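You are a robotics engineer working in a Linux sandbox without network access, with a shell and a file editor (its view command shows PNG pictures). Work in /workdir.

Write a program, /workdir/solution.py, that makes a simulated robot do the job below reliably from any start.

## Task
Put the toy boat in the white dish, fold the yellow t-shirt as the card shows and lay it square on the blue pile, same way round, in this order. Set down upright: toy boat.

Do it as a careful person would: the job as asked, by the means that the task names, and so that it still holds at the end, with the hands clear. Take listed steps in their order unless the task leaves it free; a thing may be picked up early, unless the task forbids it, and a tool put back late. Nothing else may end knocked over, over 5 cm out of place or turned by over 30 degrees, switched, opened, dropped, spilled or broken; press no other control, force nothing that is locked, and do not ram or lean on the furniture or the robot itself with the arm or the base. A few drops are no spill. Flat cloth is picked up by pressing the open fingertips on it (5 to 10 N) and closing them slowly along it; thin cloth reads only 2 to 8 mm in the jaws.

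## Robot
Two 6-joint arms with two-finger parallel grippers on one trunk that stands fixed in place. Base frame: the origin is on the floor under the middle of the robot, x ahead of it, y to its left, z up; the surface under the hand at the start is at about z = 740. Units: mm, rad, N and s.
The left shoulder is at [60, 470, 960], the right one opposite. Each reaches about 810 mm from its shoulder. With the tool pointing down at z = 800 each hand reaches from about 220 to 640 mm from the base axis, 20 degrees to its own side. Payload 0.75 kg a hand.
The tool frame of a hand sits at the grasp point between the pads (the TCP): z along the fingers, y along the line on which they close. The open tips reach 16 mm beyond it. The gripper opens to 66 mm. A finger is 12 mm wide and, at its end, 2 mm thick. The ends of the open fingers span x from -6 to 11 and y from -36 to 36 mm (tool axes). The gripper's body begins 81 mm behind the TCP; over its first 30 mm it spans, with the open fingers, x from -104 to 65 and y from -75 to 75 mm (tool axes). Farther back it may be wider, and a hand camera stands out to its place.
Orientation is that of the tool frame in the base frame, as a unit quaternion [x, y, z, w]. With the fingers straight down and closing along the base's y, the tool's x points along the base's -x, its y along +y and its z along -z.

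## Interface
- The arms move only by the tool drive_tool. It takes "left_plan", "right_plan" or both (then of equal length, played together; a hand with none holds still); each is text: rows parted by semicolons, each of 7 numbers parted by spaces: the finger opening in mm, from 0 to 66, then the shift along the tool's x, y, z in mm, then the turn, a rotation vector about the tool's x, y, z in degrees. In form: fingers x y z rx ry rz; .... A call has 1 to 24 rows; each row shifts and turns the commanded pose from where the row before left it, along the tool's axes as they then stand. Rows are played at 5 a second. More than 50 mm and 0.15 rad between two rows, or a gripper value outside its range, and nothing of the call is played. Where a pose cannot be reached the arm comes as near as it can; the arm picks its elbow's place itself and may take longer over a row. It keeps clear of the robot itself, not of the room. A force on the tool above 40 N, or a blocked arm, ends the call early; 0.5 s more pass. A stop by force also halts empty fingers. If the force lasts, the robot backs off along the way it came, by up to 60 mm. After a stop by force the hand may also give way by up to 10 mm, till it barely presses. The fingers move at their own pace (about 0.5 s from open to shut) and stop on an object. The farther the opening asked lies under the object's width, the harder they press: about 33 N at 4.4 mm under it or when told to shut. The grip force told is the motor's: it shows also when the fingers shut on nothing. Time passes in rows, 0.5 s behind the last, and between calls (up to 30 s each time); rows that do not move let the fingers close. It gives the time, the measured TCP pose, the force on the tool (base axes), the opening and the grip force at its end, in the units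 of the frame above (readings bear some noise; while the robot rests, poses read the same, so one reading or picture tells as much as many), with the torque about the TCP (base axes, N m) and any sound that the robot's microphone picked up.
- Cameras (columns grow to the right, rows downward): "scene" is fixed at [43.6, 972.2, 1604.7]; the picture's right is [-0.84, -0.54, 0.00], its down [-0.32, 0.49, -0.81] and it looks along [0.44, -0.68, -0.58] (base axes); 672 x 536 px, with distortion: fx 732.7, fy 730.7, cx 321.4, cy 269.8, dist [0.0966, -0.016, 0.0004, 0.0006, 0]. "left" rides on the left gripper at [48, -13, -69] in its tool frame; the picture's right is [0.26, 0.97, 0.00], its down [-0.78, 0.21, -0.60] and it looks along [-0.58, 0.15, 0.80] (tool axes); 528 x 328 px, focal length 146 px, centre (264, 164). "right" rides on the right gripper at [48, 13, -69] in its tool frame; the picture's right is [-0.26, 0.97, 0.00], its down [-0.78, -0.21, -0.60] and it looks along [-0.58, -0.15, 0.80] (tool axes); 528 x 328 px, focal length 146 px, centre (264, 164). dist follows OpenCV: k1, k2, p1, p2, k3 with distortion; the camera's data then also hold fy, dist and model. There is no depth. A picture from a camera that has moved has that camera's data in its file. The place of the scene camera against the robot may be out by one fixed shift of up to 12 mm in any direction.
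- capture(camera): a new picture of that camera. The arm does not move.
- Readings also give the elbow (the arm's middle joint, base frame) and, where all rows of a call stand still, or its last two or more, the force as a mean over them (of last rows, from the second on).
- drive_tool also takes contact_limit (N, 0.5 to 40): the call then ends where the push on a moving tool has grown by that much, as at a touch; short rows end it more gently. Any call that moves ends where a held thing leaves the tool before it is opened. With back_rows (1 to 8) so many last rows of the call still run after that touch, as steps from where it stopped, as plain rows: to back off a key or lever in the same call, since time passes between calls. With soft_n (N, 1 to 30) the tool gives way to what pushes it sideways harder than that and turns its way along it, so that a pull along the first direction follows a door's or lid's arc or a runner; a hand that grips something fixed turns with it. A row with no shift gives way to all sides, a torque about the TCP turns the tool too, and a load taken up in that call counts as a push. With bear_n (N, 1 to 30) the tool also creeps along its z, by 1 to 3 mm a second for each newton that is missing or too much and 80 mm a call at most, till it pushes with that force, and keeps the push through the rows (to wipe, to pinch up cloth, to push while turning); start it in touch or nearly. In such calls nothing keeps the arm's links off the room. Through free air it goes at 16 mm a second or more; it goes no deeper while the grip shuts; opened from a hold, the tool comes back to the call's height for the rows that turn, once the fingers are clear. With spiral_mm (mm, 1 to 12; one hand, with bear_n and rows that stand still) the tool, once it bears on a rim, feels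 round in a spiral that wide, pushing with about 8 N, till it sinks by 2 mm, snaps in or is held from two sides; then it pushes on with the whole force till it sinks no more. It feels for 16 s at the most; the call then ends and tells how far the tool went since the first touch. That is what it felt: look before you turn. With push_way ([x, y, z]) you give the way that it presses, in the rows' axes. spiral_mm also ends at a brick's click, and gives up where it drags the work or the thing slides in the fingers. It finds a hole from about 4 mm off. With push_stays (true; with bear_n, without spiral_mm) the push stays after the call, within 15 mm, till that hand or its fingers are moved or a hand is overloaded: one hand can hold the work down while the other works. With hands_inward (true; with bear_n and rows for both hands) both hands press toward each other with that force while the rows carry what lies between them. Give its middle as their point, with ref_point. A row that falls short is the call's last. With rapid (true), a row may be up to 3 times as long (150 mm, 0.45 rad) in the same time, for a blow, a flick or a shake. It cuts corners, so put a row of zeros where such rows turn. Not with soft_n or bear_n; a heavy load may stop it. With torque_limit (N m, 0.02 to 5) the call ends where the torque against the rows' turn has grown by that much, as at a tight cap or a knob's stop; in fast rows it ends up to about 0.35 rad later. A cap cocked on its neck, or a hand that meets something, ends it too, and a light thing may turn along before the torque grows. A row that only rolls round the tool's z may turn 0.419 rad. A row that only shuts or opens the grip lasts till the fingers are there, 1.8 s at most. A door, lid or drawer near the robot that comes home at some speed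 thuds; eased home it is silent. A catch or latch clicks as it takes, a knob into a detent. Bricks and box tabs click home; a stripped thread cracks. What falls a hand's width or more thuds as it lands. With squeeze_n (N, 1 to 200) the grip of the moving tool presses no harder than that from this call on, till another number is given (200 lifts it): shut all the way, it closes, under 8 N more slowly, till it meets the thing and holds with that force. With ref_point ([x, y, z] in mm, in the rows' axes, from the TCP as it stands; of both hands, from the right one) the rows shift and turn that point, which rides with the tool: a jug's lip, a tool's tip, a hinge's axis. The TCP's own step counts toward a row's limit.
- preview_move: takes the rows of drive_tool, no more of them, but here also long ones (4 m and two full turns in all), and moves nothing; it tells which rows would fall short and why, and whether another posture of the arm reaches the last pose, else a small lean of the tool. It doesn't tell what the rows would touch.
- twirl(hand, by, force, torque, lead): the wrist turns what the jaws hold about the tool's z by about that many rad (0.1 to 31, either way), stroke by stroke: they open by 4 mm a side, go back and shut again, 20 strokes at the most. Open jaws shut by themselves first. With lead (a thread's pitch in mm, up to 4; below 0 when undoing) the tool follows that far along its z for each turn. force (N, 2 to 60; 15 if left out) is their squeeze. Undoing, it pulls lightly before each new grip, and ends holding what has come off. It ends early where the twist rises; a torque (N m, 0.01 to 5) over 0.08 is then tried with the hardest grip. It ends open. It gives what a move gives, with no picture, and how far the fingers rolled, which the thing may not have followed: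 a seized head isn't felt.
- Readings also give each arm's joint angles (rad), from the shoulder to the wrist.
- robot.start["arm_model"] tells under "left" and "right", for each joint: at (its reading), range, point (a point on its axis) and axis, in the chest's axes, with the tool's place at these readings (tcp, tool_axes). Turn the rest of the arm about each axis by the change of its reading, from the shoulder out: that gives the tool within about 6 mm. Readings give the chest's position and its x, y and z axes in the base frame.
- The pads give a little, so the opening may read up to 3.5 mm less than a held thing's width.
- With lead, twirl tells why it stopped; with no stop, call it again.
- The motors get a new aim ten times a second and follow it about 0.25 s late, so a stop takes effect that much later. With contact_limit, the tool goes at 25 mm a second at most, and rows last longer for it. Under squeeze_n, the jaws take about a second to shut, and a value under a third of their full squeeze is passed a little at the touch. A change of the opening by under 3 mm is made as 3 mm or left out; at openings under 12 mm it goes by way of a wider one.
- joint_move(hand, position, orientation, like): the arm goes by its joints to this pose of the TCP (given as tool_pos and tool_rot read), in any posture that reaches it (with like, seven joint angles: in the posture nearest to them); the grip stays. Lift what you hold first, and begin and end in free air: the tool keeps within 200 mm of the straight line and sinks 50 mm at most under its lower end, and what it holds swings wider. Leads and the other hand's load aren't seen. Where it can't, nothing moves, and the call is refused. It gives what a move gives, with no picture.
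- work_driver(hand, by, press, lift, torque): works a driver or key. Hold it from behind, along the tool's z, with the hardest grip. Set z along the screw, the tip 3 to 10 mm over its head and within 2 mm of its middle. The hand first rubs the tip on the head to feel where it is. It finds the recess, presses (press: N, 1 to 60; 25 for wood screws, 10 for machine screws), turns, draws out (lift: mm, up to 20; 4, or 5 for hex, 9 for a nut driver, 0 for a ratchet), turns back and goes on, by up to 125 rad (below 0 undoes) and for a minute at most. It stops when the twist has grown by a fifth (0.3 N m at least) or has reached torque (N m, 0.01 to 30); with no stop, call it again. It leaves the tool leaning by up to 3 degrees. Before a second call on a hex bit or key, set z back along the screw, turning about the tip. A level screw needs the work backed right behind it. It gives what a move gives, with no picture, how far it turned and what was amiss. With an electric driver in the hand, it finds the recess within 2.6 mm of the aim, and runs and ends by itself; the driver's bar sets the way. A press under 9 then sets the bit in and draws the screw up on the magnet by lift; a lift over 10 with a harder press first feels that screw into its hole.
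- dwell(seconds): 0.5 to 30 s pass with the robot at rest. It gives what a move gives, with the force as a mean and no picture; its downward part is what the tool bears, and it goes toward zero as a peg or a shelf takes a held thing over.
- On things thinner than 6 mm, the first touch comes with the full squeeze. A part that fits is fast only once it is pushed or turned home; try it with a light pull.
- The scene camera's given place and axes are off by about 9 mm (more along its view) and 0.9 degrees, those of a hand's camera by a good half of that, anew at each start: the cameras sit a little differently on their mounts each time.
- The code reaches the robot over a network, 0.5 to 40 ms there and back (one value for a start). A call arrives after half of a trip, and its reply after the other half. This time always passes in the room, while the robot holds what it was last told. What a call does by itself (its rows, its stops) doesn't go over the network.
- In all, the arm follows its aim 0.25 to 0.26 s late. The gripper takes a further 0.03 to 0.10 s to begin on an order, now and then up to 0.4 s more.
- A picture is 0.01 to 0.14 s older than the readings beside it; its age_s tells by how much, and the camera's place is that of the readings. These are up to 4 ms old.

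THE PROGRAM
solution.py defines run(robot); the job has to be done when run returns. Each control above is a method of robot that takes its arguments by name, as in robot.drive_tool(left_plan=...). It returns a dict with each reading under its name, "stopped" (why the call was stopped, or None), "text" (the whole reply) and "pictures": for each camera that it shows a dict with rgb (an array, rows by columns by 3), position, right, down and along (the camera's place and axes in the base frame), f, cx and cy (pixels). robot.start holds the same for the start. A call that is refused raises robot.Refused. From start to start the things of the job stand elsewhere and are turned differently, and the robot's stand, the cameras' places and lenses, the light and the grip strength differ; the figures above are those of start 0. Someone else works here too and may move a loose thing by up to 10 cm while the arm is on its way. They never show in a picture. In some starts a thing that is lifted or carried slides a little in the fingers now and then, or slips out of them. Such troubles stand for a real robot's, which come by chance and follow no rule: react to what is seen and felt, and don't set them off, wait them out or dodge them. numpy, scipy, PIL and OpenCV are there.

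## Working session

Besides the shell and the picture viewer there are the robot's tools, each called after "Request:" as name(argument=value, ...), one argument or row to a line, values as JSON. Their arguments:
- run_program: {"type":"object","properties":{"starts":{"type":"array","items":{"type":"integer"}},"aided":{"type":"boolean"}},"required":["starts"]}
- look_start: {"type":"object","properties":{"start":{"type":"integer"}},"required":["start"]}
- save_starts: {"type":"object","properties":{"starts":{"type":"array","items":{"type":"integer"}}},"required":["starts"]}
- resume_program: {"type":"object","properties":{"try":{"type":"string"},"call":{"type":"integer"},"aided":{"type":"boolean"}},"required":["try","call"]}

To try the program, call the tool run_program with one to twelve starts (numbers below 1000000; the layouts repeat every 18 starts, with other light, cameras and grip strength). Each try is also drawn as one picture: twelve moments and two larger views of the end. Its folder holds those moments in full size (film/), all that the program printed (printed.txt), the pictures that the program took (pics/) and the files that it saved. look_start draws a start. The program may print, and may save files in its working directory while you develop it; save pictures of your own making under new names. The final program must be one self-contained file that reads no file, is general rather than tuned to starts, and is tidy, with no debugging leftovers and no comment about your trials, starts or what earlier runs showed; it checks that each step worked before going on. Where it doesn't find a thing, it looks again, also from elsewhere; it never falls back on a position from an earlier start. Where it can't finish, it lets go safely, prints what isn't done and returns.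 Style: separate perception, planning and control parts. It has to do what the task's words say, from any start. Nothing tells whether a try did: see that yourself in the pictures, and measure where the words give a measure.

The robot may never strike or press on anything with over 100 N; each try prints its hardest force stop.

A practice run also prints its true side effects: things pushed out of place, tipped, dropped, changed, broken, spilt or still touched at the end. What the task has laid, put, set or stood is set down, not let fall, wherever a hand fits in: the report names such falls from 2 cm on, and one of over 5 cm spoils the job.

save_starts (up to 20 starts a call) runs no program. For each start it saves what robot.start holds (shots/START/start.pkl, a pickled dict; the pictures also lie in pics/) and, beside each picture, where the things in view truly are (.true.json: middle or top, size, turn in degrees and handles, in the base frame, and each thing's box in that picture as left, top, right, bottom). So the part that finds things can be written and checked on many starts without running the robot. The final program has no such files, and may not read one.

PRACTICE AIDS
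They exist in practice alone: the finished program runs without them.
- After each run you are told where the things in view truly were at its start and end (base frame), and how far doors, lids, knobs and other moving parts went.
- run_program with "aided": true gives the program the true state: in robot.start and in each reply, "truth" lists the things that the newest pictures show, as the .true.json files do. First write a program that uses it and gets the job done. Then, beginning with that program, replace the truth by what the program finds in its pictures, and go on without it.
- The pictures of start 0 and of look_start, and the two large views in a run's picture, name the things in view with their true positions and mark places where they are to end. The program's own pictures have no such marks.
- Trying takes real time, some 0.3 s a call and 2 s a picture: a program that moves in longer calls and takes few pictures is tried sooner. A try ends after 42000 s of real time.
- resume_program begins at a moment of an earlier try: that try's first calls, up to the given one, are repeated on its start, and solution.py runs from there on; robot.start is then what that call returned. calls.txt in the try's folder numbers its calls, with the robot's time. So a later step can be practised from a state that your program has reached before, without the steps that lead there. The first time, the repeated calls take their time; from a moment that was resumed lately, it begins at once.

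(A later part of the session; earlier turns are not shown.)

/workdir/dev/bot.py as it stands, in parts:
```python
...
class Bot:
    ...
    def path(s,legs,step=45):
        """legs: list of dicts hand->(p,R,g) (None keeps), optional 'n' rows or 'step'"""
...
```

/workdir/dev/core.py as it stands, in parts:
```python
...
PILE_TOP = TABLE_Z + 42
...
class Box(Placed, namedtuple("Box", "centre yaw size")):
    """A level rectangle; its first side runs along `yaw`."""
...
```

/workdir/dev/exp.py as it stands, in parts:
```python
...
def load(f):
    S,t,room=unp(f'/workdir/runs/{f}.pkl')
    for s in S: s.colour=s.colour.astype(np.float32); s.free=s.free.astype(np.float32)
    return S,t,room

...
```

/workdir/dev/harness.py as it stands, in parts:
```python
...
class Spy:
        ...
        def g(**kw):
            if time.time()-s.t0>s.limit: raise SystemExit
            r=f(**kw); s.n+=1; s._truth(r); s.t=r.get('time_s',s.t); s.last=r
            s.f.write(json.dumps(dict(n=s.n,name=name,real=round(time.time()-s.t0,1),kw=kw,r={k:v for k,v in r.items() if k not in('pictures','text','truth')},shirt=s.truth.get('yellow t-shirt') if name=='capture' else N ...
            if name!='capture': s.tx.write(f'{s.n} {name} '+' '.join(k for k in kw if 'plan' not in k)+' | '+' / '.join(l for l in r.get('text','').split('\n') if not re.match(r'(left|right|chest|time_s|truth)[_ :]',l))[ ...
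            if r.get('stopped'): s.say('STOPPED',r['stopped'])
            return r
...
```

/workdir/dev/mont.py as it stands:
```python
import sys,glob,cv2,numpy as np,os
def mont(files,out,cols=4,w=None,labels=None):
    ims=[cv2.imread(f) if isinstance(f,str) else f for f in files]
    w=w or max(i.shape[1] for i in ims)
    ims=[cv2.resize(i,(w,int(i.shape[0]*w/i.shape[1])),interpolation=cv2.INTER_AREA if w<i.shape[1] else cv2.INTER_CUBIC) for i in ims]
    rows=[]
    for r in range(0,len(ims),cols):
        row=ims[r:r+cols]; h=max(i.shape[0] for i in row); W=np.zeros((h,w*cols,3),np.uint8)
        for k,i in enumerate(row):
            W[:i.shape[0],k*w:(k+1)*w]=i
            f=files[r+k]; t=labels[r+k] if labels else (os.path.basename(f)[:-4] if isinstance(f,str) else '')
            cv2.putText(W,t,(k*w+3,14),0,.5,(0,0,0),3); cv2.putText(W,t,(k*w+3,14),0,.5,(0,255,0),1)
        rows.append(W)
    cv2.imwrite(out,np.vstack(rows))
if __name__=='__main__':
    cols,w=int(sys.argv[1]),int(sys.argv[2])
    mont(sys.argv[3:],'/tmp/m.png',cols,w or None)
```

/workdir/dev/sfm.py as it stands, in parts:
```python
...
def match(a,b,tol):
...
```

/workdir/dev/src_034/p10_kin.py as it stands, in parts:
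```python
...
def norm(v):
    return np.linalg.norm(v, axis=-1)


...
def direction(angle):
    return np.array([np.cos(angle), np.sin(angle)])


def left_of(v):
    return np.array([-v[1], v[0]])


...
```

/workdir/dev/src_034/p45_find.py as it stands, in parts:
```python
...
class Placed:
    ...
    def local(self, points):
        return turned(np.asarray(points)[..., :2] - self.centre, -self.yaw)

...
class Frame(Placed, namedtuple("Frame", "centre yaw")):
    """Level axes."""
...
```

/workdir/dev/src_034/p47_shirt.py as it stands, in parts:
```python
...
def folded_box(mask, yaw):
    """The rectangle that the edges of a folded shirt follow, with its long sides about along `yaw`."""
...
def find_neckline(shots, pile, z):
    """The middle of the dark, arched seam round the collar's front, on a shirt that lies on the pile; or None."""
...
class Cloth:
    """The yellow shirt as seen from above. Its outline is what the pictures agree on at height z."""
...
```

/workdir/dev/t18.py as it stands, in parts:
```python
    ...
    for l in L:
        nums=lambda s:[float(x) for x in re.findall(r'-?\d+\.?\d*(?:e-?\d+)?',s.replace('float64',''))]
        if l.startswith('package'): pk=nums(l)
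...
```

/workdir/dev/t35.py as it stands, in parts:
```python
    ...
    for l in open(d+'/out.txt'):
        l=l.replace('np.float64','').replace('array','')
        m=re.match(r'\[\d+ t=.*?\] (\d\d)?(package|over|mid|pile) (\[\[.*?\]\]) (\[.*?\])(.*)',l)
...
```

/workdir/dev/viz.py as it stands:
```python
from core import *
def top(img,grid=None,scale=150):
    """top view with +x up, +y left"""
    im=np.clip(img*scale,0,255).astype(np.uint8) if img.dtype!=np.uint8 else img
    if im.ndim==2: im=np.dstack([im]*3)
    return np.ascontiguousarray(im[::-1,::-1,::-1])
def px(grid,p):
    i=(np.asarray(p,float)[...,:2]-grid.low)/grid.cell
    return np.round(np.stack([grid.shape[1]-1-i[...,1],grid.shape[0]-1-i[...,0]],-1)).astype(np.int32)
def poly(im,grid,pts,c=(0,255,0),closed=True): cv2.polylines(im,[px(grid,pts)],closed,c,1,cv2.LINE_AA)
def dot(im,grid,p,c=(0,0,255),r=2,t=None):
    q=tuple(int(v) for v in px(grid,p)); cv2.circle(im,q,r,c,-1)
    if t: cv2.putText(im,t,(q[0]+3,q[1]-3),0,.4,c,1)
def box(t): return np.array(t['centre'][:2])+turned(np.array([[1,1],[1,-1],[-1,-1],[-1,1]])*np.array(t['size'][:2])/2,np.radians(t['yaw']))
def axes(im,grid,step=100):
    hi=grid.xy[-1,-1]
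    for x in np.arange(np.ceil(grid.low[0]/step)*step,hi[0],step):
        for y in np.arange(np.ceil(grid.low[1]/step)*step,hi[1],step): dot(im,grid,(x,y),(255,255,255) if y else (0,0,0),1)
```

```bash
cd /workdir; sed -n '1,30p' dev/src/p45_find.py | grep -nE "HULL|CABIN|DECK|DISH"; for r in runs/034_*; do echo == $r; awk '/^frame/{f=$0} /^package/{print f; print $0} /^  size/{print}' $r/out.txt | sed -e 's/np.float64//g; s/array//g' | cut -c1-210; done
```

```text
== runs/034_start101
frame [ 234.  -239.5] 30.8 0.84 40:95/93 80:95/93 120:93/90 160:89/88 200:83/87 240:76/88 280:84/85 320:77/83 360:62/80 400:63/73
package Box(centre=([ 335.7, -185. ]), yaw=(0.47811071970423796), size=([205.4, 187.8])) -3.4 [([199.5,  57.2]), ([195.5, -78.7])]
  size [ 1.1 14.1] edges [ 3.6 -5.6 10.5  6.7] sides -11.136236 13.744582 neck [69.6 16. ] [56.3 55.   9.  14.8 68.2]
frame [ 246.1 -245. ] 33.3 0.86 40:89/92 80:94/92 120:92/90 160:89/90 200:86/91 240:92/89 280:90/86 320:89/89 360:89/90 400:79/92
package Box(centre=([ 348. , -185.7]), yaw=(0.5509906926304063), size=([207.3, 193.4])) -1.7 [([201.6,  62.3]), ([201.3, -81. ])]
  size [-9.9  1.5] edges [ -3.5 -12.7   4.5   2.3] sides -8.4625435 5.270159 neck [61.3 -8.9] [39.5 50.6 42.4 25.8 52.3]
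== runs/034_start102
frame [ 227.7 -211.9] 28.5 0.88 40:95/90 80:109/95 120:103/95 160:91/95 200:91/93 240:84/91 280:88/85 320:85/80 360:80/75 400:72/71
package Box(centre=([ 334.3, -155.9]), yaw=(0.38615330318462426), size=([199. , 197.3])) -6.4 [([203.1,  55.8]), ([193.8, -79.8])]
  size [-5.3  4.3] edges [-0.1 -1.5  3.8 -4.4] sides -10.391634 4.971165 neck [68.3 -1.6] [21.  24.9 46.3 19.3 13.7]
frame [ 217.5 -166.8] 23.9 0.89 40:105/88 80:101/97 120:91/94 160:88/93 200:85/93 240:83/89 280:86/81 320:84/77 360:82/70 400:81/64
package Box(centre=([ 327.2, -124.9]), yaw=(0.3025708584948545), size=([202.4, 193.6])) -6.6 [([197.5,  50.9]), ([194.8, -84.3])]
  size [-13.  -2.] edges [ 0.5 -8.  -2.7 -5.1] sides -6.7136703 2.406918 neck [68.6  2.8] [52.  32.1 24.2 13.9 21.9]
== runs/034_start104
frame [ 255.1 -253.7] 30.6 0.9 40:100/95 80:99/101 120:94/99 160:89/96 200:84/93 240:86/86 280:89/80 320:86/75 360:83/70 400:75/62
package Box(centre=([ 360. , -199.5]), yaw=(0.5193824660021032), size=([200.5, 196.6])) -0.8 [([195.4,  60.5]), ([200.1, -75.9])]
  size [-10.7  -3.6] edges [  0.4 -18.9  -4.1   8.2] sides -10.290698 2.2751582 neck [62.  -3.1] [42.8 75.4  5.1 21.7 14.6]
== runs/034_start105
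frame [ 237.8 -226.7] 27.0 0.92 40:90/93 80:103/94 120:89/91 160:83/90 200:87/92 240:89/89 280:88/87 320:91/85 360:91/81 400:93/81
package Box(centre=([ 346. , -175.2]), yaw=(0.3475637172176276), size=([204.8, 198.4])) -7.1 [([199. ,  56.4]), ([198.2, -82.3])]
  size [-6.2  3.1] edges [-5.3 -6.3  8.3  0. ] sides -17.167913 10.759168 neck [ 69.2 -12. ] [24.6 43.  17.2 23.3 55.5]
frame [ 269.6 -223. ] 34.5 0.88 40:108/98 80:104/94 120:97/95 160:93/94 200:91/93 240:89/89 280:87/86 320:86/86 360:83/78 400:78/66
package Box(centre=([ 373.3, -157.4]), yaw=(0.503358437272979), size=([211.6, 202.7])) -5.7 [([206.4,  59.9]), ([200.4, -84.4])]
  size [-7.2 13.2] edges [ 7.6 -4.2  5.6 -3. ] sides -2.8332715 8.431159 neck [78.   4.5] [52.7 33.7  0.5 24.8 18.3]
== runs/034_start106
frame [ 231.1 -222.7] 30.4 0.84 40:95/88 80:92/92 120:91/89 160:89/91 200:85/91 240:87/92 280:89/89 320:87/87 360:83/81 400:79/75
package Box(centre=([ 338. , -167.2]), yaw=(0.4779798260992516), size=([213., 183.])) -3.0 [([203.7,  56.1]), ([206.5, -76.5])]
  size [-11.   -4.3] edges [  3.3   3.3  -7.7 -14.2] sides -15.537383 3.7975817 neck [72.8 32.6] [ 43.9  56.9   4.2  23.5 132.2]
frame [ 226.3 -214.7] 27.8 0.91 40:91/93 80:84/94 120:82/93 160:83/92 200:61/91 240:84/85 280:83/83 320:83/81 360:83/78 400:79/75
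package Box(centre=([ 334.2, -165.9]), yaw=(0.43459926708209645), size=([202.4, 180.4])) -2.9 [([201.4,  50.5]), ([198. , -74.8])]
  size [-12.2  -7.3] edges [  1.    0.1  -8.3 -12.3] sides -15.081247 1.538277 neck [73.6 11.7] [48.8 49.3  2.2 15.5 45.6]
== runs/034_start90
frame [ 241.8 -205.1] 24.2 0.94 40:99/96 80:97/96 120:92/92 160:89/89 200:88/89 240:88/86 280:86/80 320:82/75 360:80/68 400:79/62
package Box(centre=([ 345.7, -160.8]), yaw=(0.41723292791587496), size=([200.4, 190.5])) -0.3 [([190.7,  62.4]), ([192.4, -67.7])]
  size [ -3.3 -11.2] edges [-1.9 -6.5 -9.5  2.9] sides -14.073049 -0.38397336 neck [67.6 -1.3] [44.6 38.  33.8 34.3  9.3]
frame [ 259.9 -207.1] 28.7 0.81 40:99/90 80:95/91 120:91/91 160:88/92 200:85/94 240:88/93 280:88/88 320:87/80 360:84/74 400:77/66
package Box(centre=([ 363.1, -154.5]), yaw=(0.3963991552236392), size=([210.1, 188.9])) -6.0 [([198. ,  56.3]), ([196.5, -79.7])]
  size [-10.8 -11.6] edges [  2.6  -3.3 -15.   -8.4] sides -18.734789 6.311042 neck [71.7  7.1] [46.6 60.  58.3 26.9 55. ]
== runs/034_start91
frame [ 257.7 -222.9] 29.0 0.99 40:99/91 80:101/94 120:92/97 160:84/97 200:85/94 240:88/90 280:88/85 320:88/81 360:86/75 400:77/71
package Box(centre=([ 368.3, -164.2]), yaw=(0.4125330445095006), size=([221.9, 194.8])) -5.3 [([214.4,  55.7]), ([211. , -80.3])]
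  size [7.  8.6] edges [-2.4  2.5 10.8  4.3] sides -9.2083 14.884708 neck [75.5  3.6] [34.5 59.5 29.1 23.5  0.3]
== runs/034_start93
frame [ 227.7 -239. ] 28.5 0.85 40:96/90 80:90/89 120:80/89 160:76/88 200:80/89 240:84/85 280:84/76 320:84/72 360:82/65 400:75/61
package Box(centre=([ 327.9, -184.5]), yaw=(0.5089781588392254), size=([212.5, 184. ])) 0.7 [([190.1,  61.4]), ([204.2, -62.2])]
  size [ 0.  -4.1] edges [-15.2  -5.4  10.7   4.9] sides -27.466259 15.300251 neck [ 74.3 -21.9] [ 16.5  65.9  38.7  37.9 105.9]
frame [ 224.2 -240. ] 29.4 0.95 40:101/78 80:86/88 120:84/94 160:81/95 200:85/94 240:85/92 280:86/88 320:85/82 360:83/77 400:81/73
package Box(centre=([ 325.1, -183. ]), yaw=(0.48248464614213027), size=([213.8, 185.4])) -1.8 [([194.4,  65.1]), ([204.9, -69.2])]
  size [ 0.7 -6.1] edges [ -6.3 -16.8  -0.   17.3] sides -15.142054 1.3943303 neck [75.7 -8.9] [24.5 69.4 23.5  9.6 47. ]
== runs/034_start94
frame [ 211.  -243.7] 26.7 0.85 40:102/87 80:106/97 120:93/99 160:87/96 200:88/96 240:88/91 280:90/85 320:88/76 360:84/67 400:79/58
package Box(centre=([ 323.2, -189.7]), yaw=(0.3929622118291665), size=([207.5, 200.9])) -4.2 [([196.1,  65.3]), ([205.6, -76.1])]
== runs/034_start95
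frame [ 239.6 -221. ] 27.8 0.91 40:94/95 80:94/92 120:85/87 160:84/85 200:85/85 240:89/85 280:89/85 320:88/88 360:84/89 400:78/85
package Box(centre=([ 348. , -174.3]), yaw=(0.3992965795403678), size=([204.9, 200.1])) -4.9 [([197.2,  55.6]), ([198.7, -86.6])]
  size [-2.6 -0.4] edges [-8.2 -8.3  7.7  5.7] sides -9.632072 9.974975 neck [ 66.  -19.8] [10.5 39.9  6.7 33.1 76.4]
== runs/034_start97
frame [ 253.2 -227.7] 29.9 0.99 40:86/88 80:89/93 120:87/91 160:83/90 200:86/90 240:87/89 280:85/87 320:86/84 360:86/81 400:86/77
package Box(centre=([ 362.7, -174. ]), yaw=(0.44821468291440086), size=([199. , 188.6])) -4.2 [([205.2,  54.3]), ([198.2, -81. ])]
  size [-8.4 -1.3] edges [-3.9 -1.6  2.5 -6.9] sides -9.115833 4.097755 neck [67.  22.7] [33.5 27.5 15.5 20.9 97.5]
== runs/034_start98
frame [ 261.8 -211.7] 28.5 0.9 40:90/97 80:85/94 120:79/91 160:79/88 200:81/85 240:85/82 280:85/79 320:83/75 360:81/67 400:81/62
package Box(centre=([ 368.7, -162.6]), yaw=(0.39492116308398273), size=([209.7, 181.5])) -5.9 [([203.9,  42.7]), ([197.9, -78. ])]
  size [ 6.3 -5.6] edges [-2.4 -9.4 -3.3 15.5] sides -19.52308 3.709526 neck [74.1  9.8] [25.  61.9 24.2 25.4 50.6]
frame [ 241.6 -197.2] 25.3 0.98 40:93/95 80:92/98 120:90/99 160:87/94 200:88/91 240:87/87 280:86/80 320:85/83 360:83/82 400:80/82
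package Box(centre=([ 348.9, -155.9]), yaw=(0.32291461952855033), size=([207.9, 194.6])) -6.8 [([200.1,  53.2]), ([191.4, -88.6])]
  size [ 1.6 10.5] edges [ 4.7 -3.4  5.8  5. ] sides -4.837451 4.9015355 neck [65.   7.9] [42.2 23.1 10.4 27.9 35.8]
```

```bash
cd /workdir/dev; cat pl.py; python3 pl.py 034
```

```text
"""pile views: python3 pl.py RUNNO…"""
from exp import *
from mont import mont
import glob
ims=[];ns=[];G=Grid((-170,-140),(150,140),1.0)
for f in sorted(sum((glob.glob(f'../runs/{a}*/s_??pile.pkl') for a in sys.argv[1:]),[])):
    S,t,room=load(f[8:-4]); pile=room.pile
    class W: xy=pile.world(G.xy); shape=G.shape
    im=top(mosaic(S,W,PILE_TOP+16)[0],scale=170); dot(im,G,pile.local(t['neck'])); poly(im,G,pile.local(Box(pile.world((3, 0)), pile.yaw, pile.size + ROUNDED_EDGE).corners()),(255,255,255))
    ims.append(im); ns.append(f[8:-8].replace('_start',' ').replace('/s_',' '))
mont(ims,'/tmp/m.png',6,280,ns)
```

View /tmp/m.png

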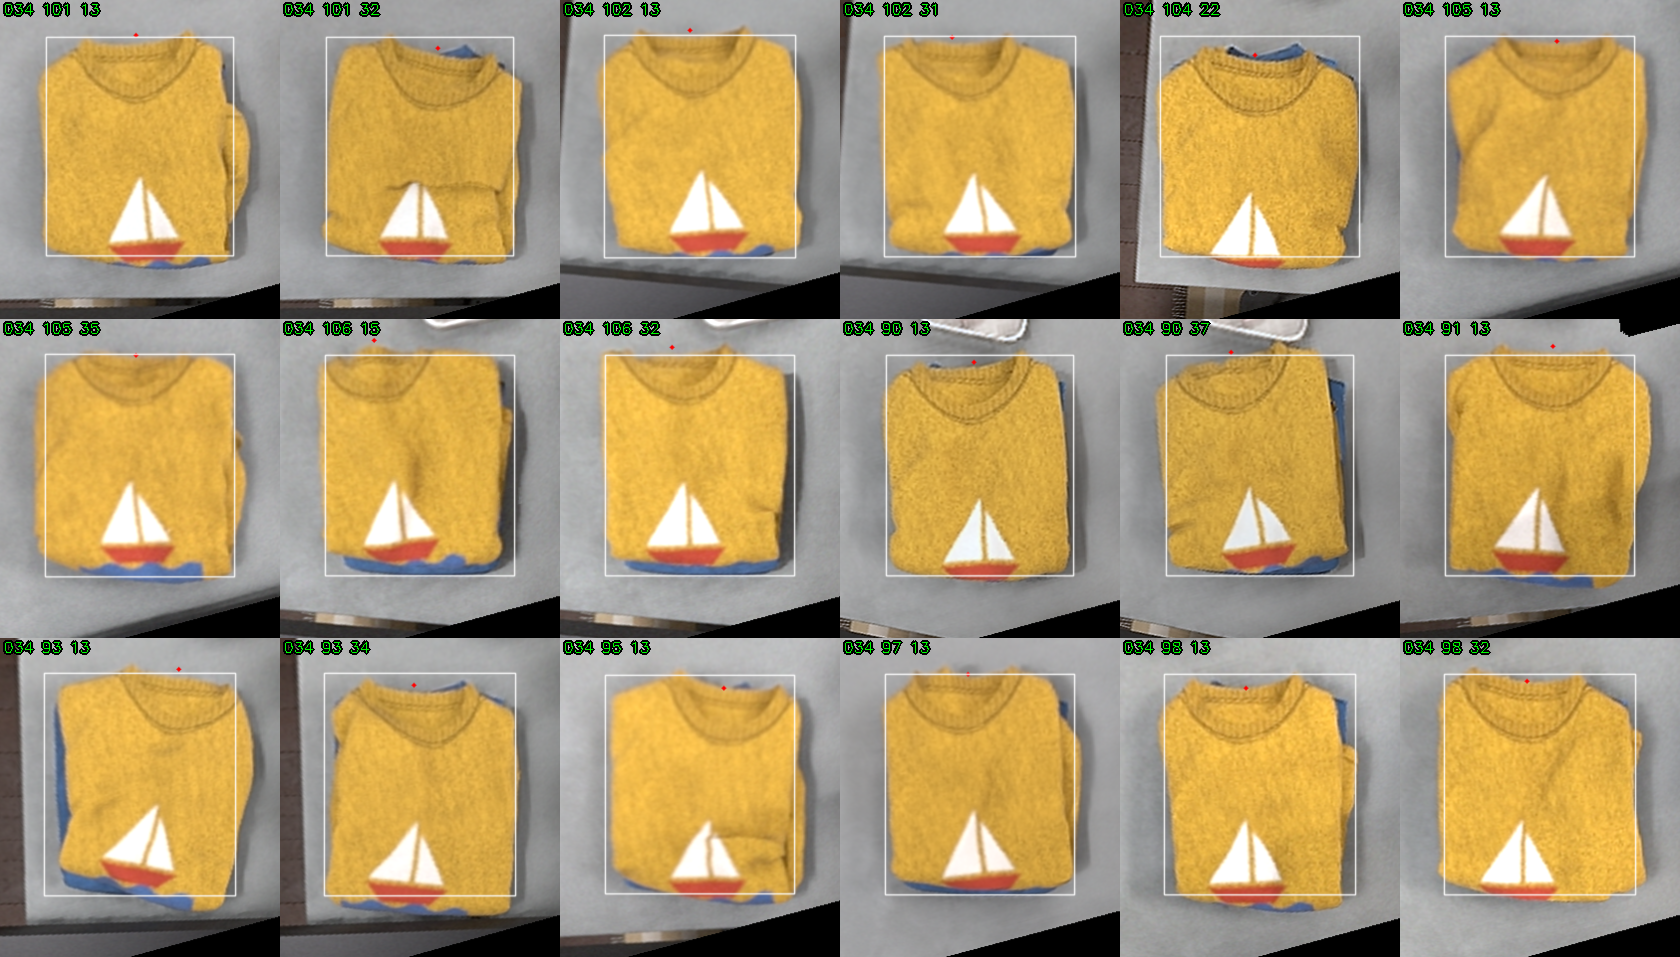

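```bash
cd /workdir/dev; grep -nE "^(HULL|CABIN|DECK|DISH)" src/*.py; cat > t61.py <<'E'
from exp import *
import glob,re
rows=[]
for f in sorted(sum((glob.glob(f'../runs/{a}*/s_??pile.pkl') for a in sys.argv[1:]),[])):
    S,t,room=load(f[8:-4]); pile=room.pile
    cl=Cloth(S,room,PILE_TOP+16); pk=folded_box(cl.mask,pile.yaw)
    n=[find_neckline(s,pile,PILE_TOP+16) for s in (S[-1:],S[:1],S)]
    txt=open(os.path.dirname(f)+'/out.txt').read()
    m=[re.findall(r'array\(\[\s*([-\d.]+)\s*,\s*([-\d.]+)\s*\]\).*\)\) \[([-\d.]+), ([-\d.]+)',l) for l in txt.split('\n') if l.startswith('pile Box')]
    m=np.array([x[0] for x in m if x],float); k=np.argmin(norm(m[:,:2]-pile.centre)); bias=m[k,:2]-m[k,2:]
    L=left_of(direction(pile.yaw))
    tv=(np.array(t['neck'][:2])+bias-pk.centre)@L
    print(f[8:-8],'true %5.1f'%tv,*['%6.1f'%((p-pk.centre)@L) if p is not None else '  None' for p in n],'bias',bias.round(1), 'true centre', ((np.array(t['centre'][:2])+bias-pk.centre)@L).round(1))
E
python3 t61.py 033 034
```

```text
src/p45_find.py:72:DISH_SIZE, DISH_CORNER = np.array([121.0, 96.0]), 18.0
src/p45_find.py:73:DECK_Z = TABLE_Z + 15
src/p45_find.py:74:HULL_PLAN = [(-29.5, 12.5), (8, 13.5), (30, 2), (30, -2), (8, -13.5), (-29.5, -12.5)]
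src/p45_find.py:75:CABIN_PLAN = [(-22, 9.5), (3.5, 9.5), (3.5, -9.5), (-22, -9.5)]
src/p50_plan.py:6:DISH_FLOOR, DISH_RIM, BOAT_TOP, HEAP_HEIGHT = 5.0, 22.0, 41.0, 85.0
033_start71/s_13 true  21.5   23.3   23.4   21.0 bias [-1.5  2.1] true centre 4.3
033_start73/s_13 true  11.4   20.2    4.2   20.2 bias [-5.7  1.6] true centre -4.6
033_start74/s_13 true  13.0    0.0    8.2    2.3 bias [-3.3 -3.8] true centre -2.1
033_start78/s_13 true -10.0   -1.7    5.0   -1.7 bias [ 4.  -2.4] true centre 0.4
033_start79/s_13 true  64.8   None   None   None bias [-2.1  6.2] true centre 8.0
033_start80/s_13 true  -0.9    2.7    0.9    2.5 bias [-2.   2.8] true centre -1.9
033_start81/s_13 true   1.1    1.0   -4.0    1.0 bias [-10.4  -0.6] true centre -3.8
033_start83/s_13 true  12.3   18.5   22.3   16.1 bias [-7.7 -1.4] true centre -5.0
033_start84/s_13 true  -3.6   -2.7    8.9    5.5 bias [-6.6 -1.9] true centre -6.5
033_start87/s_13 true  57.2   58.2   62.2   58.2 bias [-2.4  2.1] true centre 7.3
033_start88/s_13 true  12.0   15.8    3.5    9.6 bias [-7.2  0.6] true centre -0.3
034_start101/s_13 true   5.9   17.0    1.4    6.8 bias [-7.9 -1.5] true centre -2.7
034_start101/s_32 true -15.6  -13.1  -24.0  -13.1 bias [-7.9 -1.4] true centre 3.8
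034_start102/s_13 true  10.1    3.4    3.1    3.2 bias [-7.8 -2.7] true centre -1.6
034_start102/s_31 true  24.3    5.5    5.3    5.5 bias [-7.1 -2.5] true centre 2.3
034_start104/s_22 true  -2.6   -3.6  -10.0   -3.6 bias [-5.7 -5.9] true centre -3.1
034_start105/s_13 true  -8.9  -13.9  -19.8  -13.9 bias [-0.9  1.7] true centre -3.0
034_start105/s_35 true   3.9    4.6    7.2    4.6 bias [-2.1  1.6] true centre 1.6
034_start106/s_15 true  40.0   33.1   39.5   33.1 bias [-7.6 -1.3] true centre 2.2
034_start106/s_32 true  22.3   11.4   12.0   11.4 bias [-7.5 -1.4] true centre 1.0
034_start90/s_13 true   5.3    2.3    4.4    2.3 bias [-5.4  1.6] true centre -3.2
034_start90/s_37 true  22.5   13.8   12.8   13.1 bias [-5.6  1.6] true centre -1.2
034_start91/s_13 true  -5.1    0.1    2.9    0.1 bias [-5.9  1.6] true centre -0.5
034_start93/s_13 true -30.3  -26.5  -25.2  -26.5 bias [-8.9 -4. ] true centre -4.5
034_start93/s_34 true   4.8  -11.7   -9.0  -15.0 bias [-9.4 -4.1] true centre 1.0
034_start95/s_13 true -20.3  -19.1  -24.7  -19.1 bias [-0.5 -4.5] true centre -3.0
034_start97/s_13 true  19.6   24.4   21.7   24.4 bias [-3.2  5.9] true centre -0.6
034_start98/s_13 true  16.7   12.7   13.0   12.7 bias [-0.6  3.4] true centre -0.4
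034_start98/s_32 true  16.5    8.9    9.9    8.9 bias [-0.4  3.2] true centre 3.3
```

```bash
cd /workdir/dev; grep -A12 -m1 "^package" ../runs/034_start106/out.txt | cut -c1-250; grep -A14 -m1 "^hanging" ../runs/034_start106/out.txt | cut -c1-250
```

```text
package Box(centre=array([ 338. , -167.2]), yaw=np.float64(0.4779798260992516), size=array([213., 183.])) -3.0 [array([203.7,  56.1]), array([206.5, -76.5])]
[218 t=275.6 r=2152] 13package [[240.0, -200.0, 742.0], [305.0, -215.0, 779.0], [348.0, -187.0, 755.0], [329.0, -135.0, 760.0]] [243.0, -180.0, 742.0] 798.0
pile Box(centre=array([336.2, 273.7]), yaw=np.float64(0.10746337001671212), size=array([217.5, 179.5])) [345.0, 276.0, 771.0] -83.0
pushed [ -0. -70.] [-5.5  4.2 -3.8] [-6.3  3.8  3.1]
pile Box(centre=array([342.4, 211.7]), yaw=np.float64(0.0800446563498987), size=array([216.3, 177.5])) [350.0, 213.0, 771.0] -85.0
  shut 2.2 ('left', 8.5, 9.6, array([375.3, -65.2, 740. ]), array([-1.7, -5.6,  8. ]), -63, 28) ('right', 8.3, 8.9, array([ 450. , -188.2,  740. ]), array([-0. ,  0.5,  8. ]), 117, 17) 
fold held {'left': 8.2, 'right': 8.2}
hanging {'left': 8.2, 'right': 8.0}
  true up {'left': array([1.5, 1.3, 2. ]), 'right': array([-3.6, -0.1, -2.9])}
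  true up {'left': array([ 2.2,  1.3, -1.4]), 'right': array([-2.7,  1.5, -0.1])}
[241 t=308.9 r=2503] over [[483.0, 273.0, 834.0], [491.0, 187.0, 889.0], [489.0, 209.0, 918.0], [498.0, 263.0, 932.0]] [521.0, 257.0, 841.0] [ 496.   295.8 1026.4] [ 502.3  156.2 1030.4] [7.8, 7.8]
  lay [ 4.3  2.2 -5.1] [-0.7 -1.8 -0. ]
  lay [ 5.9  5.9 -5.1] [-1.2 -2.   1.3]
hanging {'left': 8.2, 'right': 8.0}
  true up {'left': array([1.5, 1.3, 2. ]), 'right': array([-3.6, -0.1, -2.9])}
  true up {'left': array([ 2.2,  1.3, -1.4]), 'right': array([-2.7,  1.5, -0.1])}
[241 t=308.9 r=2503] over [[483.0, 273.0, 834.0], [491.0, 187.0, 889.0], [489.0, 209.0, 918.0], [498.0, 263.0, 932.0]] [521.0, 257.0, 841.0] [ 496.   295.8 1026.4] [ 502.3  156.2 1030.4] [7.8, 7.8]
  lay [ 4.3  2.2 -5.1] [-0.7 -1.8 -0. ]
  lay [ 5.9  5.9 -5.1] [-1.2 -2.   1.3]
  lay [ 5.   7.  -1.2] [-0.7 -3.9  1.7]
  lay [7.4 6.3 3.7] [ 3.4 -1.8  7.6]
laid (array([ 0.4,  0.3, -0.5]), 8.3) (array([-0.6, -3.3, -3.2]), 7.8)
[266 t=355.7 r=3084] 15pile [[462.0, 283.0, 780.0], [421.0, 176.0, 793.0], [390.0, 212.0, 787.0], [363.0, 267.0, 797.0]] [467.0, 268.0, 792.0] 819.0
  size [-11.   -4.3] edges [  3.3   3.3  -7.7 -14.2] sides -15.537383 3.7975817 neck [72.8 32.6] [ 43.9  56.9   4.2  23.5 132.2]
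[266 t=355.7 r=3085] JUDGE 1 1.32 its collar doesn't show in the middle
Folding the shirt again: its collar doesn't show in the middle
  shut 1.5 ('left', 2.6, 20.6, array([432., 154., 782.]), array([-0.5, -0.4,  4.3]), -85, 0) 
pile Box(centre=array([342.4, 212.1]), yaw=np.float64(0.0843176162392607), size=array([216.1, 177. ])) [350.0, 213.0, 771.0] -85.0
```

```bash
cd /workdir; cat dev/fr.py; ls runs/034_start106 | grep -E "^(m|v)_" | tr '\n' ' '
```

```text
"""rectified fold stages: python3 dev/fr.py RUN…  -> /tmp/m.png ; rows = runs"""
import sys; sys.path.insert(0,'/workdir/dev')
from exp import *
import glob,re
rows=[]
for run in sys.argv[1:]:
    txt=open(f'/workdir/runs/{run}/out.txt').read().splitlines(); fr=None; ims=[]
    for l in txt:
        m=re.match(r'frame \[\s*(\S+)\s+(\S+?)\s*\] (\S+)',l)
        if m: fr=Frame(V(float(m[1]),float(m[2])),np.radians(float(m[3])))
        m=re.match(r'\[.*?\] (\d\d(fold|package)) ',l)
        if m and fr is not None:
            S,t,room=load(f'{run}/s_{m[1]}'); G=Grid((-30,-235),(460,235),1.6)
            class W: xy=fr.world(G.xy); shape=G.shape
            im=top(mosaic(S,W,750 if m[2]=='fold' else 756)[0],scale=170)
            for u in range(0,451,25):
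                for v in (-91,0,91): dot(im,G,V(u,v),(0,120,0),1)
            if t:
                for i,p in enumerate(t['own_corners']): dot(im,G,fr.local(p),t=str(i))
            cv2.putText(im,run[4:]+' '+m[1],(3,12),0,0.4,(0,0,255)); ims.append(im)
    rows.append(ims)
n=max(map(len,rows)); z=np.zeros_like([r for r in rows if r][0][0])
cv2.imwrite('/tmp/m.png',np.vstack([np.hstack(r+[z]*(n-len(r))) for r in rows]))
m_01tips.png m_03hem.png m_05hem.png m_07flat.png m_08fold.png m_09fold.png m_10fold.png m_11fold.png m_13package.png m_15pile.png m_16tips.png m_18tips.png m_20tips.png m_22hem.png m_24flat.png m_25fold.png m_26fold.png m_27fold.png m_28fold.png m_30package.png m_32pile.png m_st.png v_02stretch.png v_04hem.png v_06hem.png v_12hemdown.png v_14over.png v_17stretch.png v_19stretch.png v_21stretch.png v_23hem.png v_29hemdown.png v_31over.png 
```

```bash
cd /workdir/dev; cat > t62.py <<'E'
from exp import *
import glob,re
num=lambda s: np.array(re.findall(r'-?\d+\.?\d*(?:e-?\d+)?',s.replace('float64','')),float)
R=[]
for f in sorted(sum((glob.glob(f'../runs/{a}*/out.txt') for a in sys.argv[1:]),[])):
    L=open(f).read().split('\n'); d={}; hist=[]
    for l in L:
        if l.startswith('frame'):
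            x=num(l); fr=Frame(x[:2],np.radians(x[2])); e=x[4:].reshape(-1,3); d={'asym':(e[:3,1]-e[:3,2]).mean()/2,'asymf':(e[4:6,1]-e[4:6,2]).mean()/2}
        elif re.match(r'\[.*?\] \d\dfold',l):
            x=num(l.split('fold')[1]); d['n_strip']=fr.local(x[12:14])[1]
        elif l.startswith('package'):
            x=num(l); pk=Box(x[:2],x[2],x[3:5]); d['pkyaw']=x[5]; g=x[6:10].reshape(2,2); d['gmid']=g[:,1].mean(); d['gdu']=g[0,0]-g[1,0]; sh={}
        elif re.match(r'\[.*?\] \d\dpackage',l):
            x=num(l.split('package')[1]); d['n_pack']=fr.local(x[12:14])[1]
        elif l.startswith('pile Box'):
            x=num(l); pile=Box(x[:2],x[2],x[3:5])
        elif l.startswith('hanging'): x=num(l); d['oL'],d['oR']=x
        elif re.match(r'\[.*?\] over',l):
            x=num(l.split('over')[1]); a,b=x[15:18],x[18:21]; d['n_over']=(pile.local(x[12:14])-pile.local((a+b)/2))[1]; d['dz']=a[2]-b[2]; d['hmid']=pile.local((a+b)/2)[1]; d['drop']=(a[2]+b[2])/2-x[14]; d['u_over']=(pile.local(x[12:14])-pile.local((a+b)/2))[0]
        elif re.match(r'\[.*?\] \d\dpile',l):
            x=num(l.split('pile')[1]); d['n_pile']=pile.local(x[12:14])[1]; d['u_pile']=pile.local(x[12:14])[0]
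        elif l.startswith('  size'):
            x=num(l.split('neck')[1]); d['meas']=x[1] if 'False' not in l else np.nan; d['run']=f[8:-8]; R.append(d); d=dict(d)
K=['n_strip','asym','asymf','n_pack','pkyaw','gmid','gdu','oL','oR','dz','drop','u_over','n_over','hmid','n_pile','u_pile','meas']
print(' '*14,*['%7s'%k for k in K])
for d in R: print('%-14s'%d['run'],*['%7.1f'%d.get(k,np.nan) for k in K])
A=np.array([[d.get(k,np.nan) for k in K] for d in R]); print('%-14s'%'mean',*['%7.1f'%v for v in np.nanmean(A,0)]); print('%-14s'%'sd',*['%7.1f'%v for v in np.nanstd(A,0)])
pickle.dump(R,open('/tmp/neck.pkl','wb'))
E
python3 t62.py 032 033 034
```

```text
               n_strip    asym   asymf  n_pack   pkyaw    gmid     gdu      oL      oR      dz    drop  u_over  n_over    hmid  n_pile  u_pile    meas
032_start54        4.2    -3.3    -5.0     2.2    -5.6   -17.1    -0.2     8.2     8.5     4.3   180.0    13.0     8.6    -1.5     9.3   108.8    -3.0
032_start59        3.1    -3.5    -5.0    -1.5    -2.1    -8.3     4.5     8.2     8.2     3.8   182.1    24.5    -1.3     1.8     0.7   105.7     4.0
032_start61        1.5    -2.0     1.0    -2.8    -1.0    -8.2    -6.5     7.8     8.6    -7.8   177.3    -6.9     9.1     2.0     2.8    91.6    -1.1
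032_start63       -1.5     5.3    -6.0     6.2    -7.0    -7.2     2.0     8.0     7.7     6.9   193.0    19.8    17.6     0.4    10.1   126.1     4.8
032_start64        7.3     1.5    -1.0     4.2    -3.1   -11.1     7.2     7.7     8.1     6.8   182.9     7.5     3.8     0.3     3.3   113.2    -3.9
032_start68        7.4    -3.0    -3.8     3.5    -3.2   -13.7    -7.6     6.2     7.6    -7.1   186.2    22.1     8.6     0.1    14.5   115.8    -7.5
032_start75        4.6    -2.0    -3.8    -0.2     0.3    -4.6    -4.4     6.8     7.8   -13.9   204.7     7.7   -23.9     0.4   -12.7   129.2   -14.5
033_start71       -0.0     0.7     0.0     2.8    -7.4   -15.1     4.5     7.6     7.6     6.8   187.7    -3.6    22.1     1.9    25.5   116.3    19.5
033_start73       14.1     5.2    -2.2    14.1    -7.7   -14.4    12.8     7.2     8.6    12.3   187.8    19.3    21.3    -0.0     9.9   105.2    16.5
033_start74        1.1    -9.8    -5.5    -2.5     2.6    -3.8    -6.0     6.7     8.0    -2.8   182.0     5.0    22.9    -4.3     6.1   112.1    -4.5
033_start78       12.1    -2.3    -5.0     8.5     2.1     0.5    -2.0     8.2     7.2    -2.9   197.3    -1.9    -9.2     0.3   -20.3   109.4     5.6
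033_start79       -5.8     1.8     1.0    21.7   -11.0   -14.5    10.6     7.0     5.8     7.7   162.7     3.7    34.8     2.4    59.5    92.5     nan
033_start80        0.1    -0.3    -2.0    -2.5    -4.6   -12.7     8.7     6.1     8.0     7.4   187.9    25.6    -1.6     1.9     0.6   109.8    -1.2
033_start81       -5.1     2.7    -0.8    -4.4    -5.3   -10.9     3.1     7.3     9.0     0.7   196.1    30.1   -14.3    -2.1     4.4   129.3    -2.8
033_start83       -2.1    -1.8    -1.5    -1.6    -4.0   -10.7     7.4     6.7     8.1     6.9   176.8     3.7    16.2    -0.6    16.7   110.4    11.3
033_start84       -0.6    -4.3     0.2   -24.7     3.7   -10.5    -0.5     6.2     8.0     1.7   170.1    21.0    -1.9    -0.5    -1.0    89.9    -8.6
033_start87       -6.1     6.5     1.5    -2.3    -9.6   -16.6    -1.1     7.8     5.9    -1.3   181.9    12.8    32.9     1.6    61.4   115.6    58.6
033_start88       -3.9     4.3    -0.5    -8.5    -5.1   -11.5   -11.2     6.5     8.6   -11.6   163.5    15.7    14.5     1.5    19.0    74.5     6.9
034_start101     -10.5     1.2    -4.0   -12.5    -3.4   -10.8     4.0     7.1     9.2     3.4   171.5    14.0    -2.1     0.8     4.0   114.9    16.0
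034_start101      -9.5     0.2    -0.5   -11.4    -1.7    -9.4     0.3     7.4     7.6     2.5   168.7    11.6   -19.9    -0.3   -18.1   102.2    -8.9
034_start102      14.3     4.5    -2.2    11.7    -6.4   -12.0     9.3     7.7     7.0     8.6   182.2    15.4    15.2    -0.2    10.2   120.2    -1.6
034_start102      15.1     3.0    -3.5    13.5    -6.6   -16.7     2.7     7.3     7.3     1.7   170.5     1.5    31.4     0.0    27.8   112.9     2.8
034_start104       2.5    -0.3    -2.2    -4.3    -0.8    -7.7    -4.7     7.1     7.4    -3.1   167.2     1.7     3.2     1.4     5.2    95.2    -3.1
034_start105       1.4     0.7    -1.2     0.8    -7.1   -12.9     0.8     6.7     8.4    -3.2   174.9     4.1   -10.0    -4.8   -17.1   108.6   -12.0
034_start105      -2.0     3.7    -0.5    -4.1    -5.7   -12.3     6.0     7.0     7.9     7.7   180.7     7.3    10.4     0.6     3.8   113.7     4.5
034_start106      36.2     1.5    -2.8    30.8    -3.0   -10.2    -2.8     8.2     8.0    -4.0   187.4    24.3    29.2     1.7    46.2   128.7    32.6
034_start106      24.1    -3.8    -7.8    21.1    -2.9   -12.1     3.4     7.1     7.7     1.3   185.2    18.9    22.1    -0.3    27.8   122.1    11.7
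034_start90       -3.5     0.7     0.2    -6.3    -0.3    -2.7    -1.7     8.3     7.6     0.1   169.8    20.1     3.2     0.5     6.5   106.8    -1.3
034_start90       -6.6     2.2    -3.5    -6.1    -6.0   -11.7     1.5     7.9     8.3     4.0   173.0    19.3    18.1     2.1    28.7   116.7     7.1
034_start91        0.2     1.7    -2.8    -1.2    -5.3   -12.3     3.4     6.7     7.6     9.8   191.2     9.8    -2.8    -1.6   -12.8   122.5     3.6
034_start93      -10.1    -0.3    -2.5   -13.8     0.7    -0.4   -14.1     6.5     8.6    -9.8   175.3    30.0   -32.5    -1.2   -38.9   119.3   -21.9
034_start93       14.4     1.8    -4.0     6.1    -1.8    -2.1   -10.5     6.5     8.3   -11.1   170.8    23.9    11.1     0.9     6.1   103.2    -8.9
034_start95      -13.4    -0.2     1.0   -12.3    -4.9   -15.5    -1.5     8.4    10.1     3.9   145.0    47.5   -29.9     5.1   -23.7   100.0   -19.8
034_start97        6.4    -1.7    -1.5    10.2    -4.2   -13.4     7.0     7.6     7.3     6.4   174.4    10.5     3.1     0.9    11.8   114.1    22.7
034_start98        2.1    -4.7    -0.2     7.1    -5.9   -17.6     6.0     7.3     7.3    16.2   174.9     8.3    20.9    -1.6    14.0    99.8     9.8
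034_start98       12.2    -2.8    -0.8    15.6    -6.8   -17.7     8.7     7.3     6.6     6.4   165.6    -1.5    -1.6     1.7    12.9   106.9     7.9
mean               2.9     0.1    -2.1     1.6    -3.9   -10.8     1.1     7.3     7.9     1.6   178.6    13.5     6.4     0.3     8.4   110.1     3.5
sd                10.0     3.3     2.2    11.0     3.3     4.7     6.3     0.6     0.8     6.9    11.4    11.2    16.9     1.8    20.6    11.8    14.8
```

```bash
cd /workdir; python3 dev/fr.py 034_start106 034_start95 034_start97 033_start87 && python3 -c "
import cv2; im=cv2.imread('/tmp/m.png'); print(im.shape); cv2.imwrite('/tmp/m.png',im[:,:1470])"
```

```text
(1232, 2950, 3)
```

View /tmp/m.png

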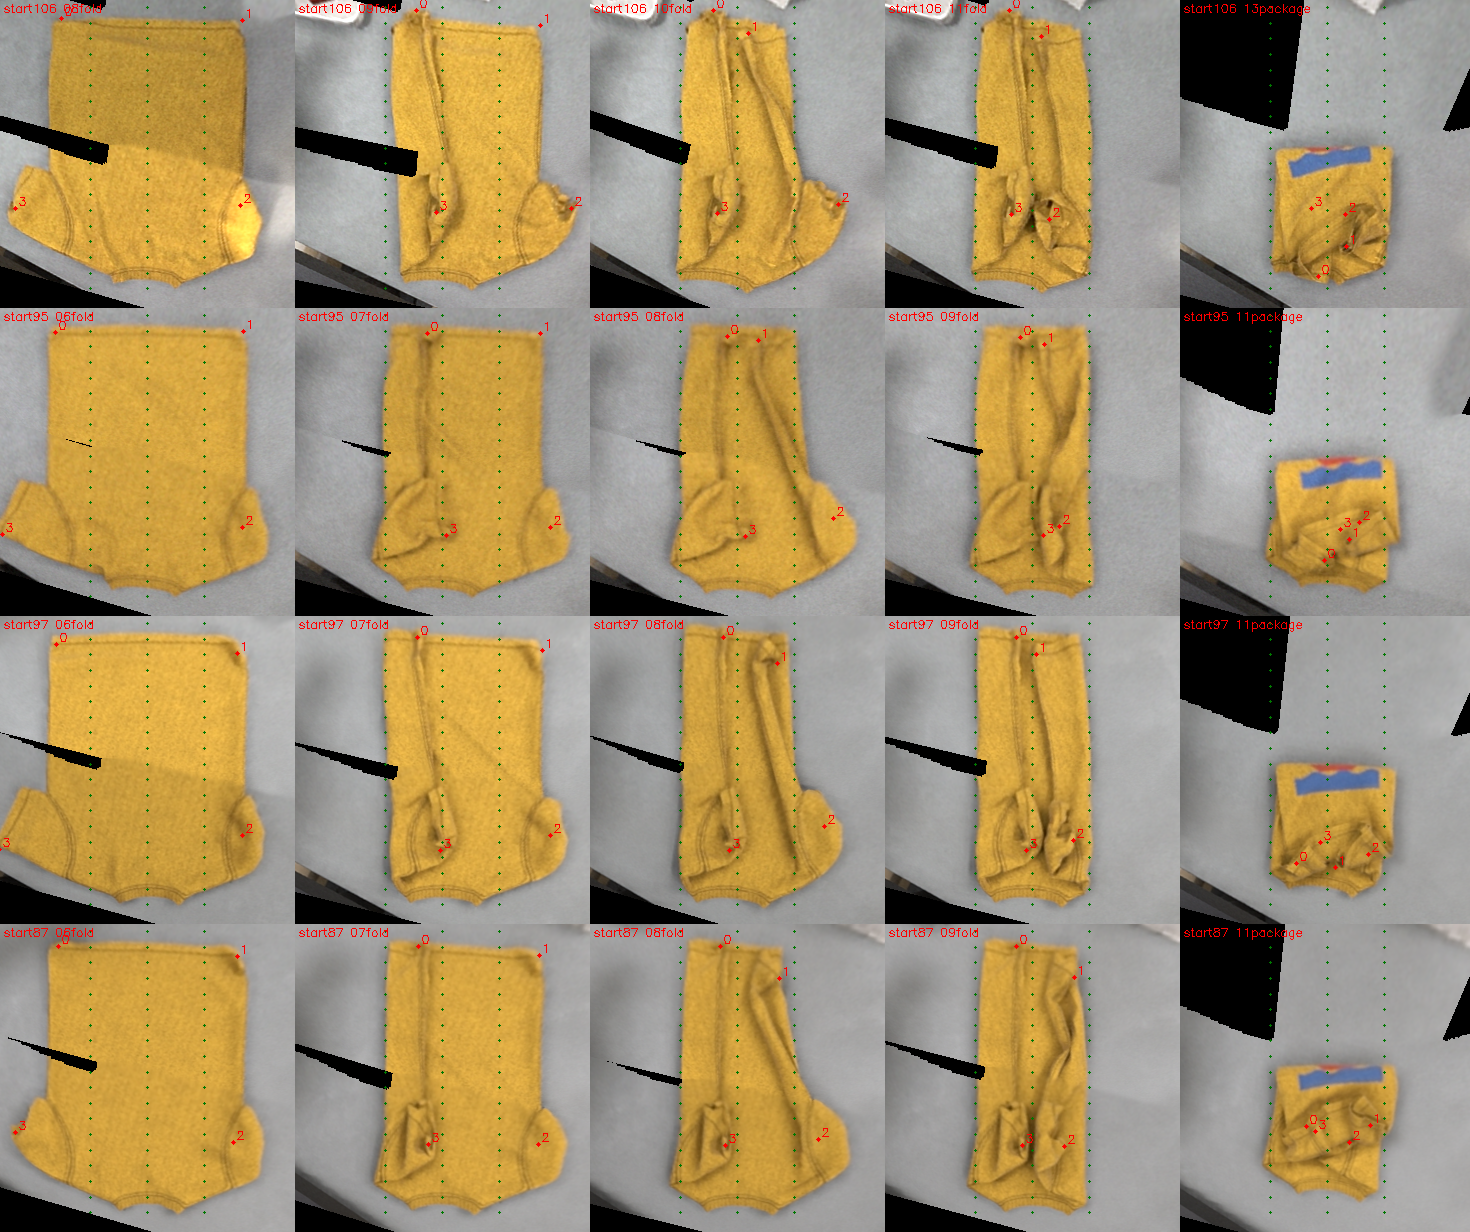

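```bash
cd /workdir/dev; python3 t62.py 030 031 032 033 034 | head -24; cat > t63.py <<'E'
import pickle,numpy as np
R=pickle.load(open('/tmp/neck.pkl','rb'))
for d in R: d['do']=d['oL']-d['oR']; d['e']=d['dz']-d['gdu']
def reg(y,xs):
    A=np.array([[d[k] for k in xs]+[1,d[y]] for d in R]); A=A[np.isfinite(A).all(1)]
    X,Y=A[:,:-1],A[:,-1]; c=np.linalg.lstsq(X,Y,rcond=None)[0]; r=Y-X@c; se=np.sqrt(np.diag(np.linalg.inv(X.T@X))*r.var()*len(r)/(len(r)-len(c)))
    print(y,len(r),*['%s %.2f±%.2f'%t for t in zip(xs+['1'],c,se)],'sd %.1f -> %.1f'%(Y.std(),r.std()))
for y in ('n_over','n_pile','meas'):
    reg(y,['n_pack','gmid','gdu','do','e']); reg(y,['n_pack','gmid','do']); reg(y,['n_pack','do'])
reg('n_pile',['n_over']); reg('meas',['n_over']); reg('u_pile',['drop','u_over'])
E
python3 t63.py
```

```text
n_over 36 n_pack 0.74±0.27 gmid -0.91±0.62 gdu -0.25±0.48 do 2.81±2.70 e 0.71±0.76 1 -3.06±6.84 sd 16.9 -> 12.9
n_over 36 n_pack 0.63±0.25 gmid -0.84±0.51 do 2.96±2.59 1 -1.93±6.18 sd 16.9 -> 13.2
n_over 36 n_pack 0.71±0.25 do 3.15±2.65 1 7.10±2.99 sd 16.9 -> 13.7
n_pile 36 n_pack 0.51±0.30 gmid -2.13±0.69 gdu -0.74±0.54 do 7.21±3.00 e -0.90±0.84 1 -9.73±7.60 sd 20.6 -> 14.3
n_pile 36 n_pack 0.55±0.28 gmid -1.51±0.58 do 6.00±2.94 1 -5.18±7.03 sd 20.6 -> 15.0
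n_pile 36 n_pack 0.69±0.30 do 6.34±3.19 1 11.07±3.59 sd 20.6 -> 16.5
meas 35 n_pack 0.17±0.24 gmid -0.95±0.55 gdu -0.01±0.43 do 6.69±2.43 e -0.37±0.68 1 -2.30±6.09 sd 14.8 -> 11.4
meas 35 n_pack 0.21±0.22 gmid -0.89±0.44 do 6.44±2.29 1 -2.12±5.40 sd 14.8 -> 11.5
meas 35 n_pack 0.29±0.23 do 6.60±2.39 1 7.40±2.71 sd 14.8 -> 12.2
n_pile 36 n_over 1.07±0.10 1 1.64±1.82 sd 20.6 -> 9.9
meas 35 n_over 0.60±0.12 1 0.11±2.03 sd 14.8 -> 11.0
u_pile 36 drop 0.73±0.13 u_over 0.27±0.13 1 -23.71±23.29 sd 11.8 -> 8.3Traceback (most recent call last):
  File "/workdir/dev/t62.py", line 18, in <module>
    elif l.startswith('hanging'): x=num(l); d['oL'],d['oR']=x
                                            ^^^^^^^^^^^^^^^
ValueError: too many values to unpack (expected 2)
```

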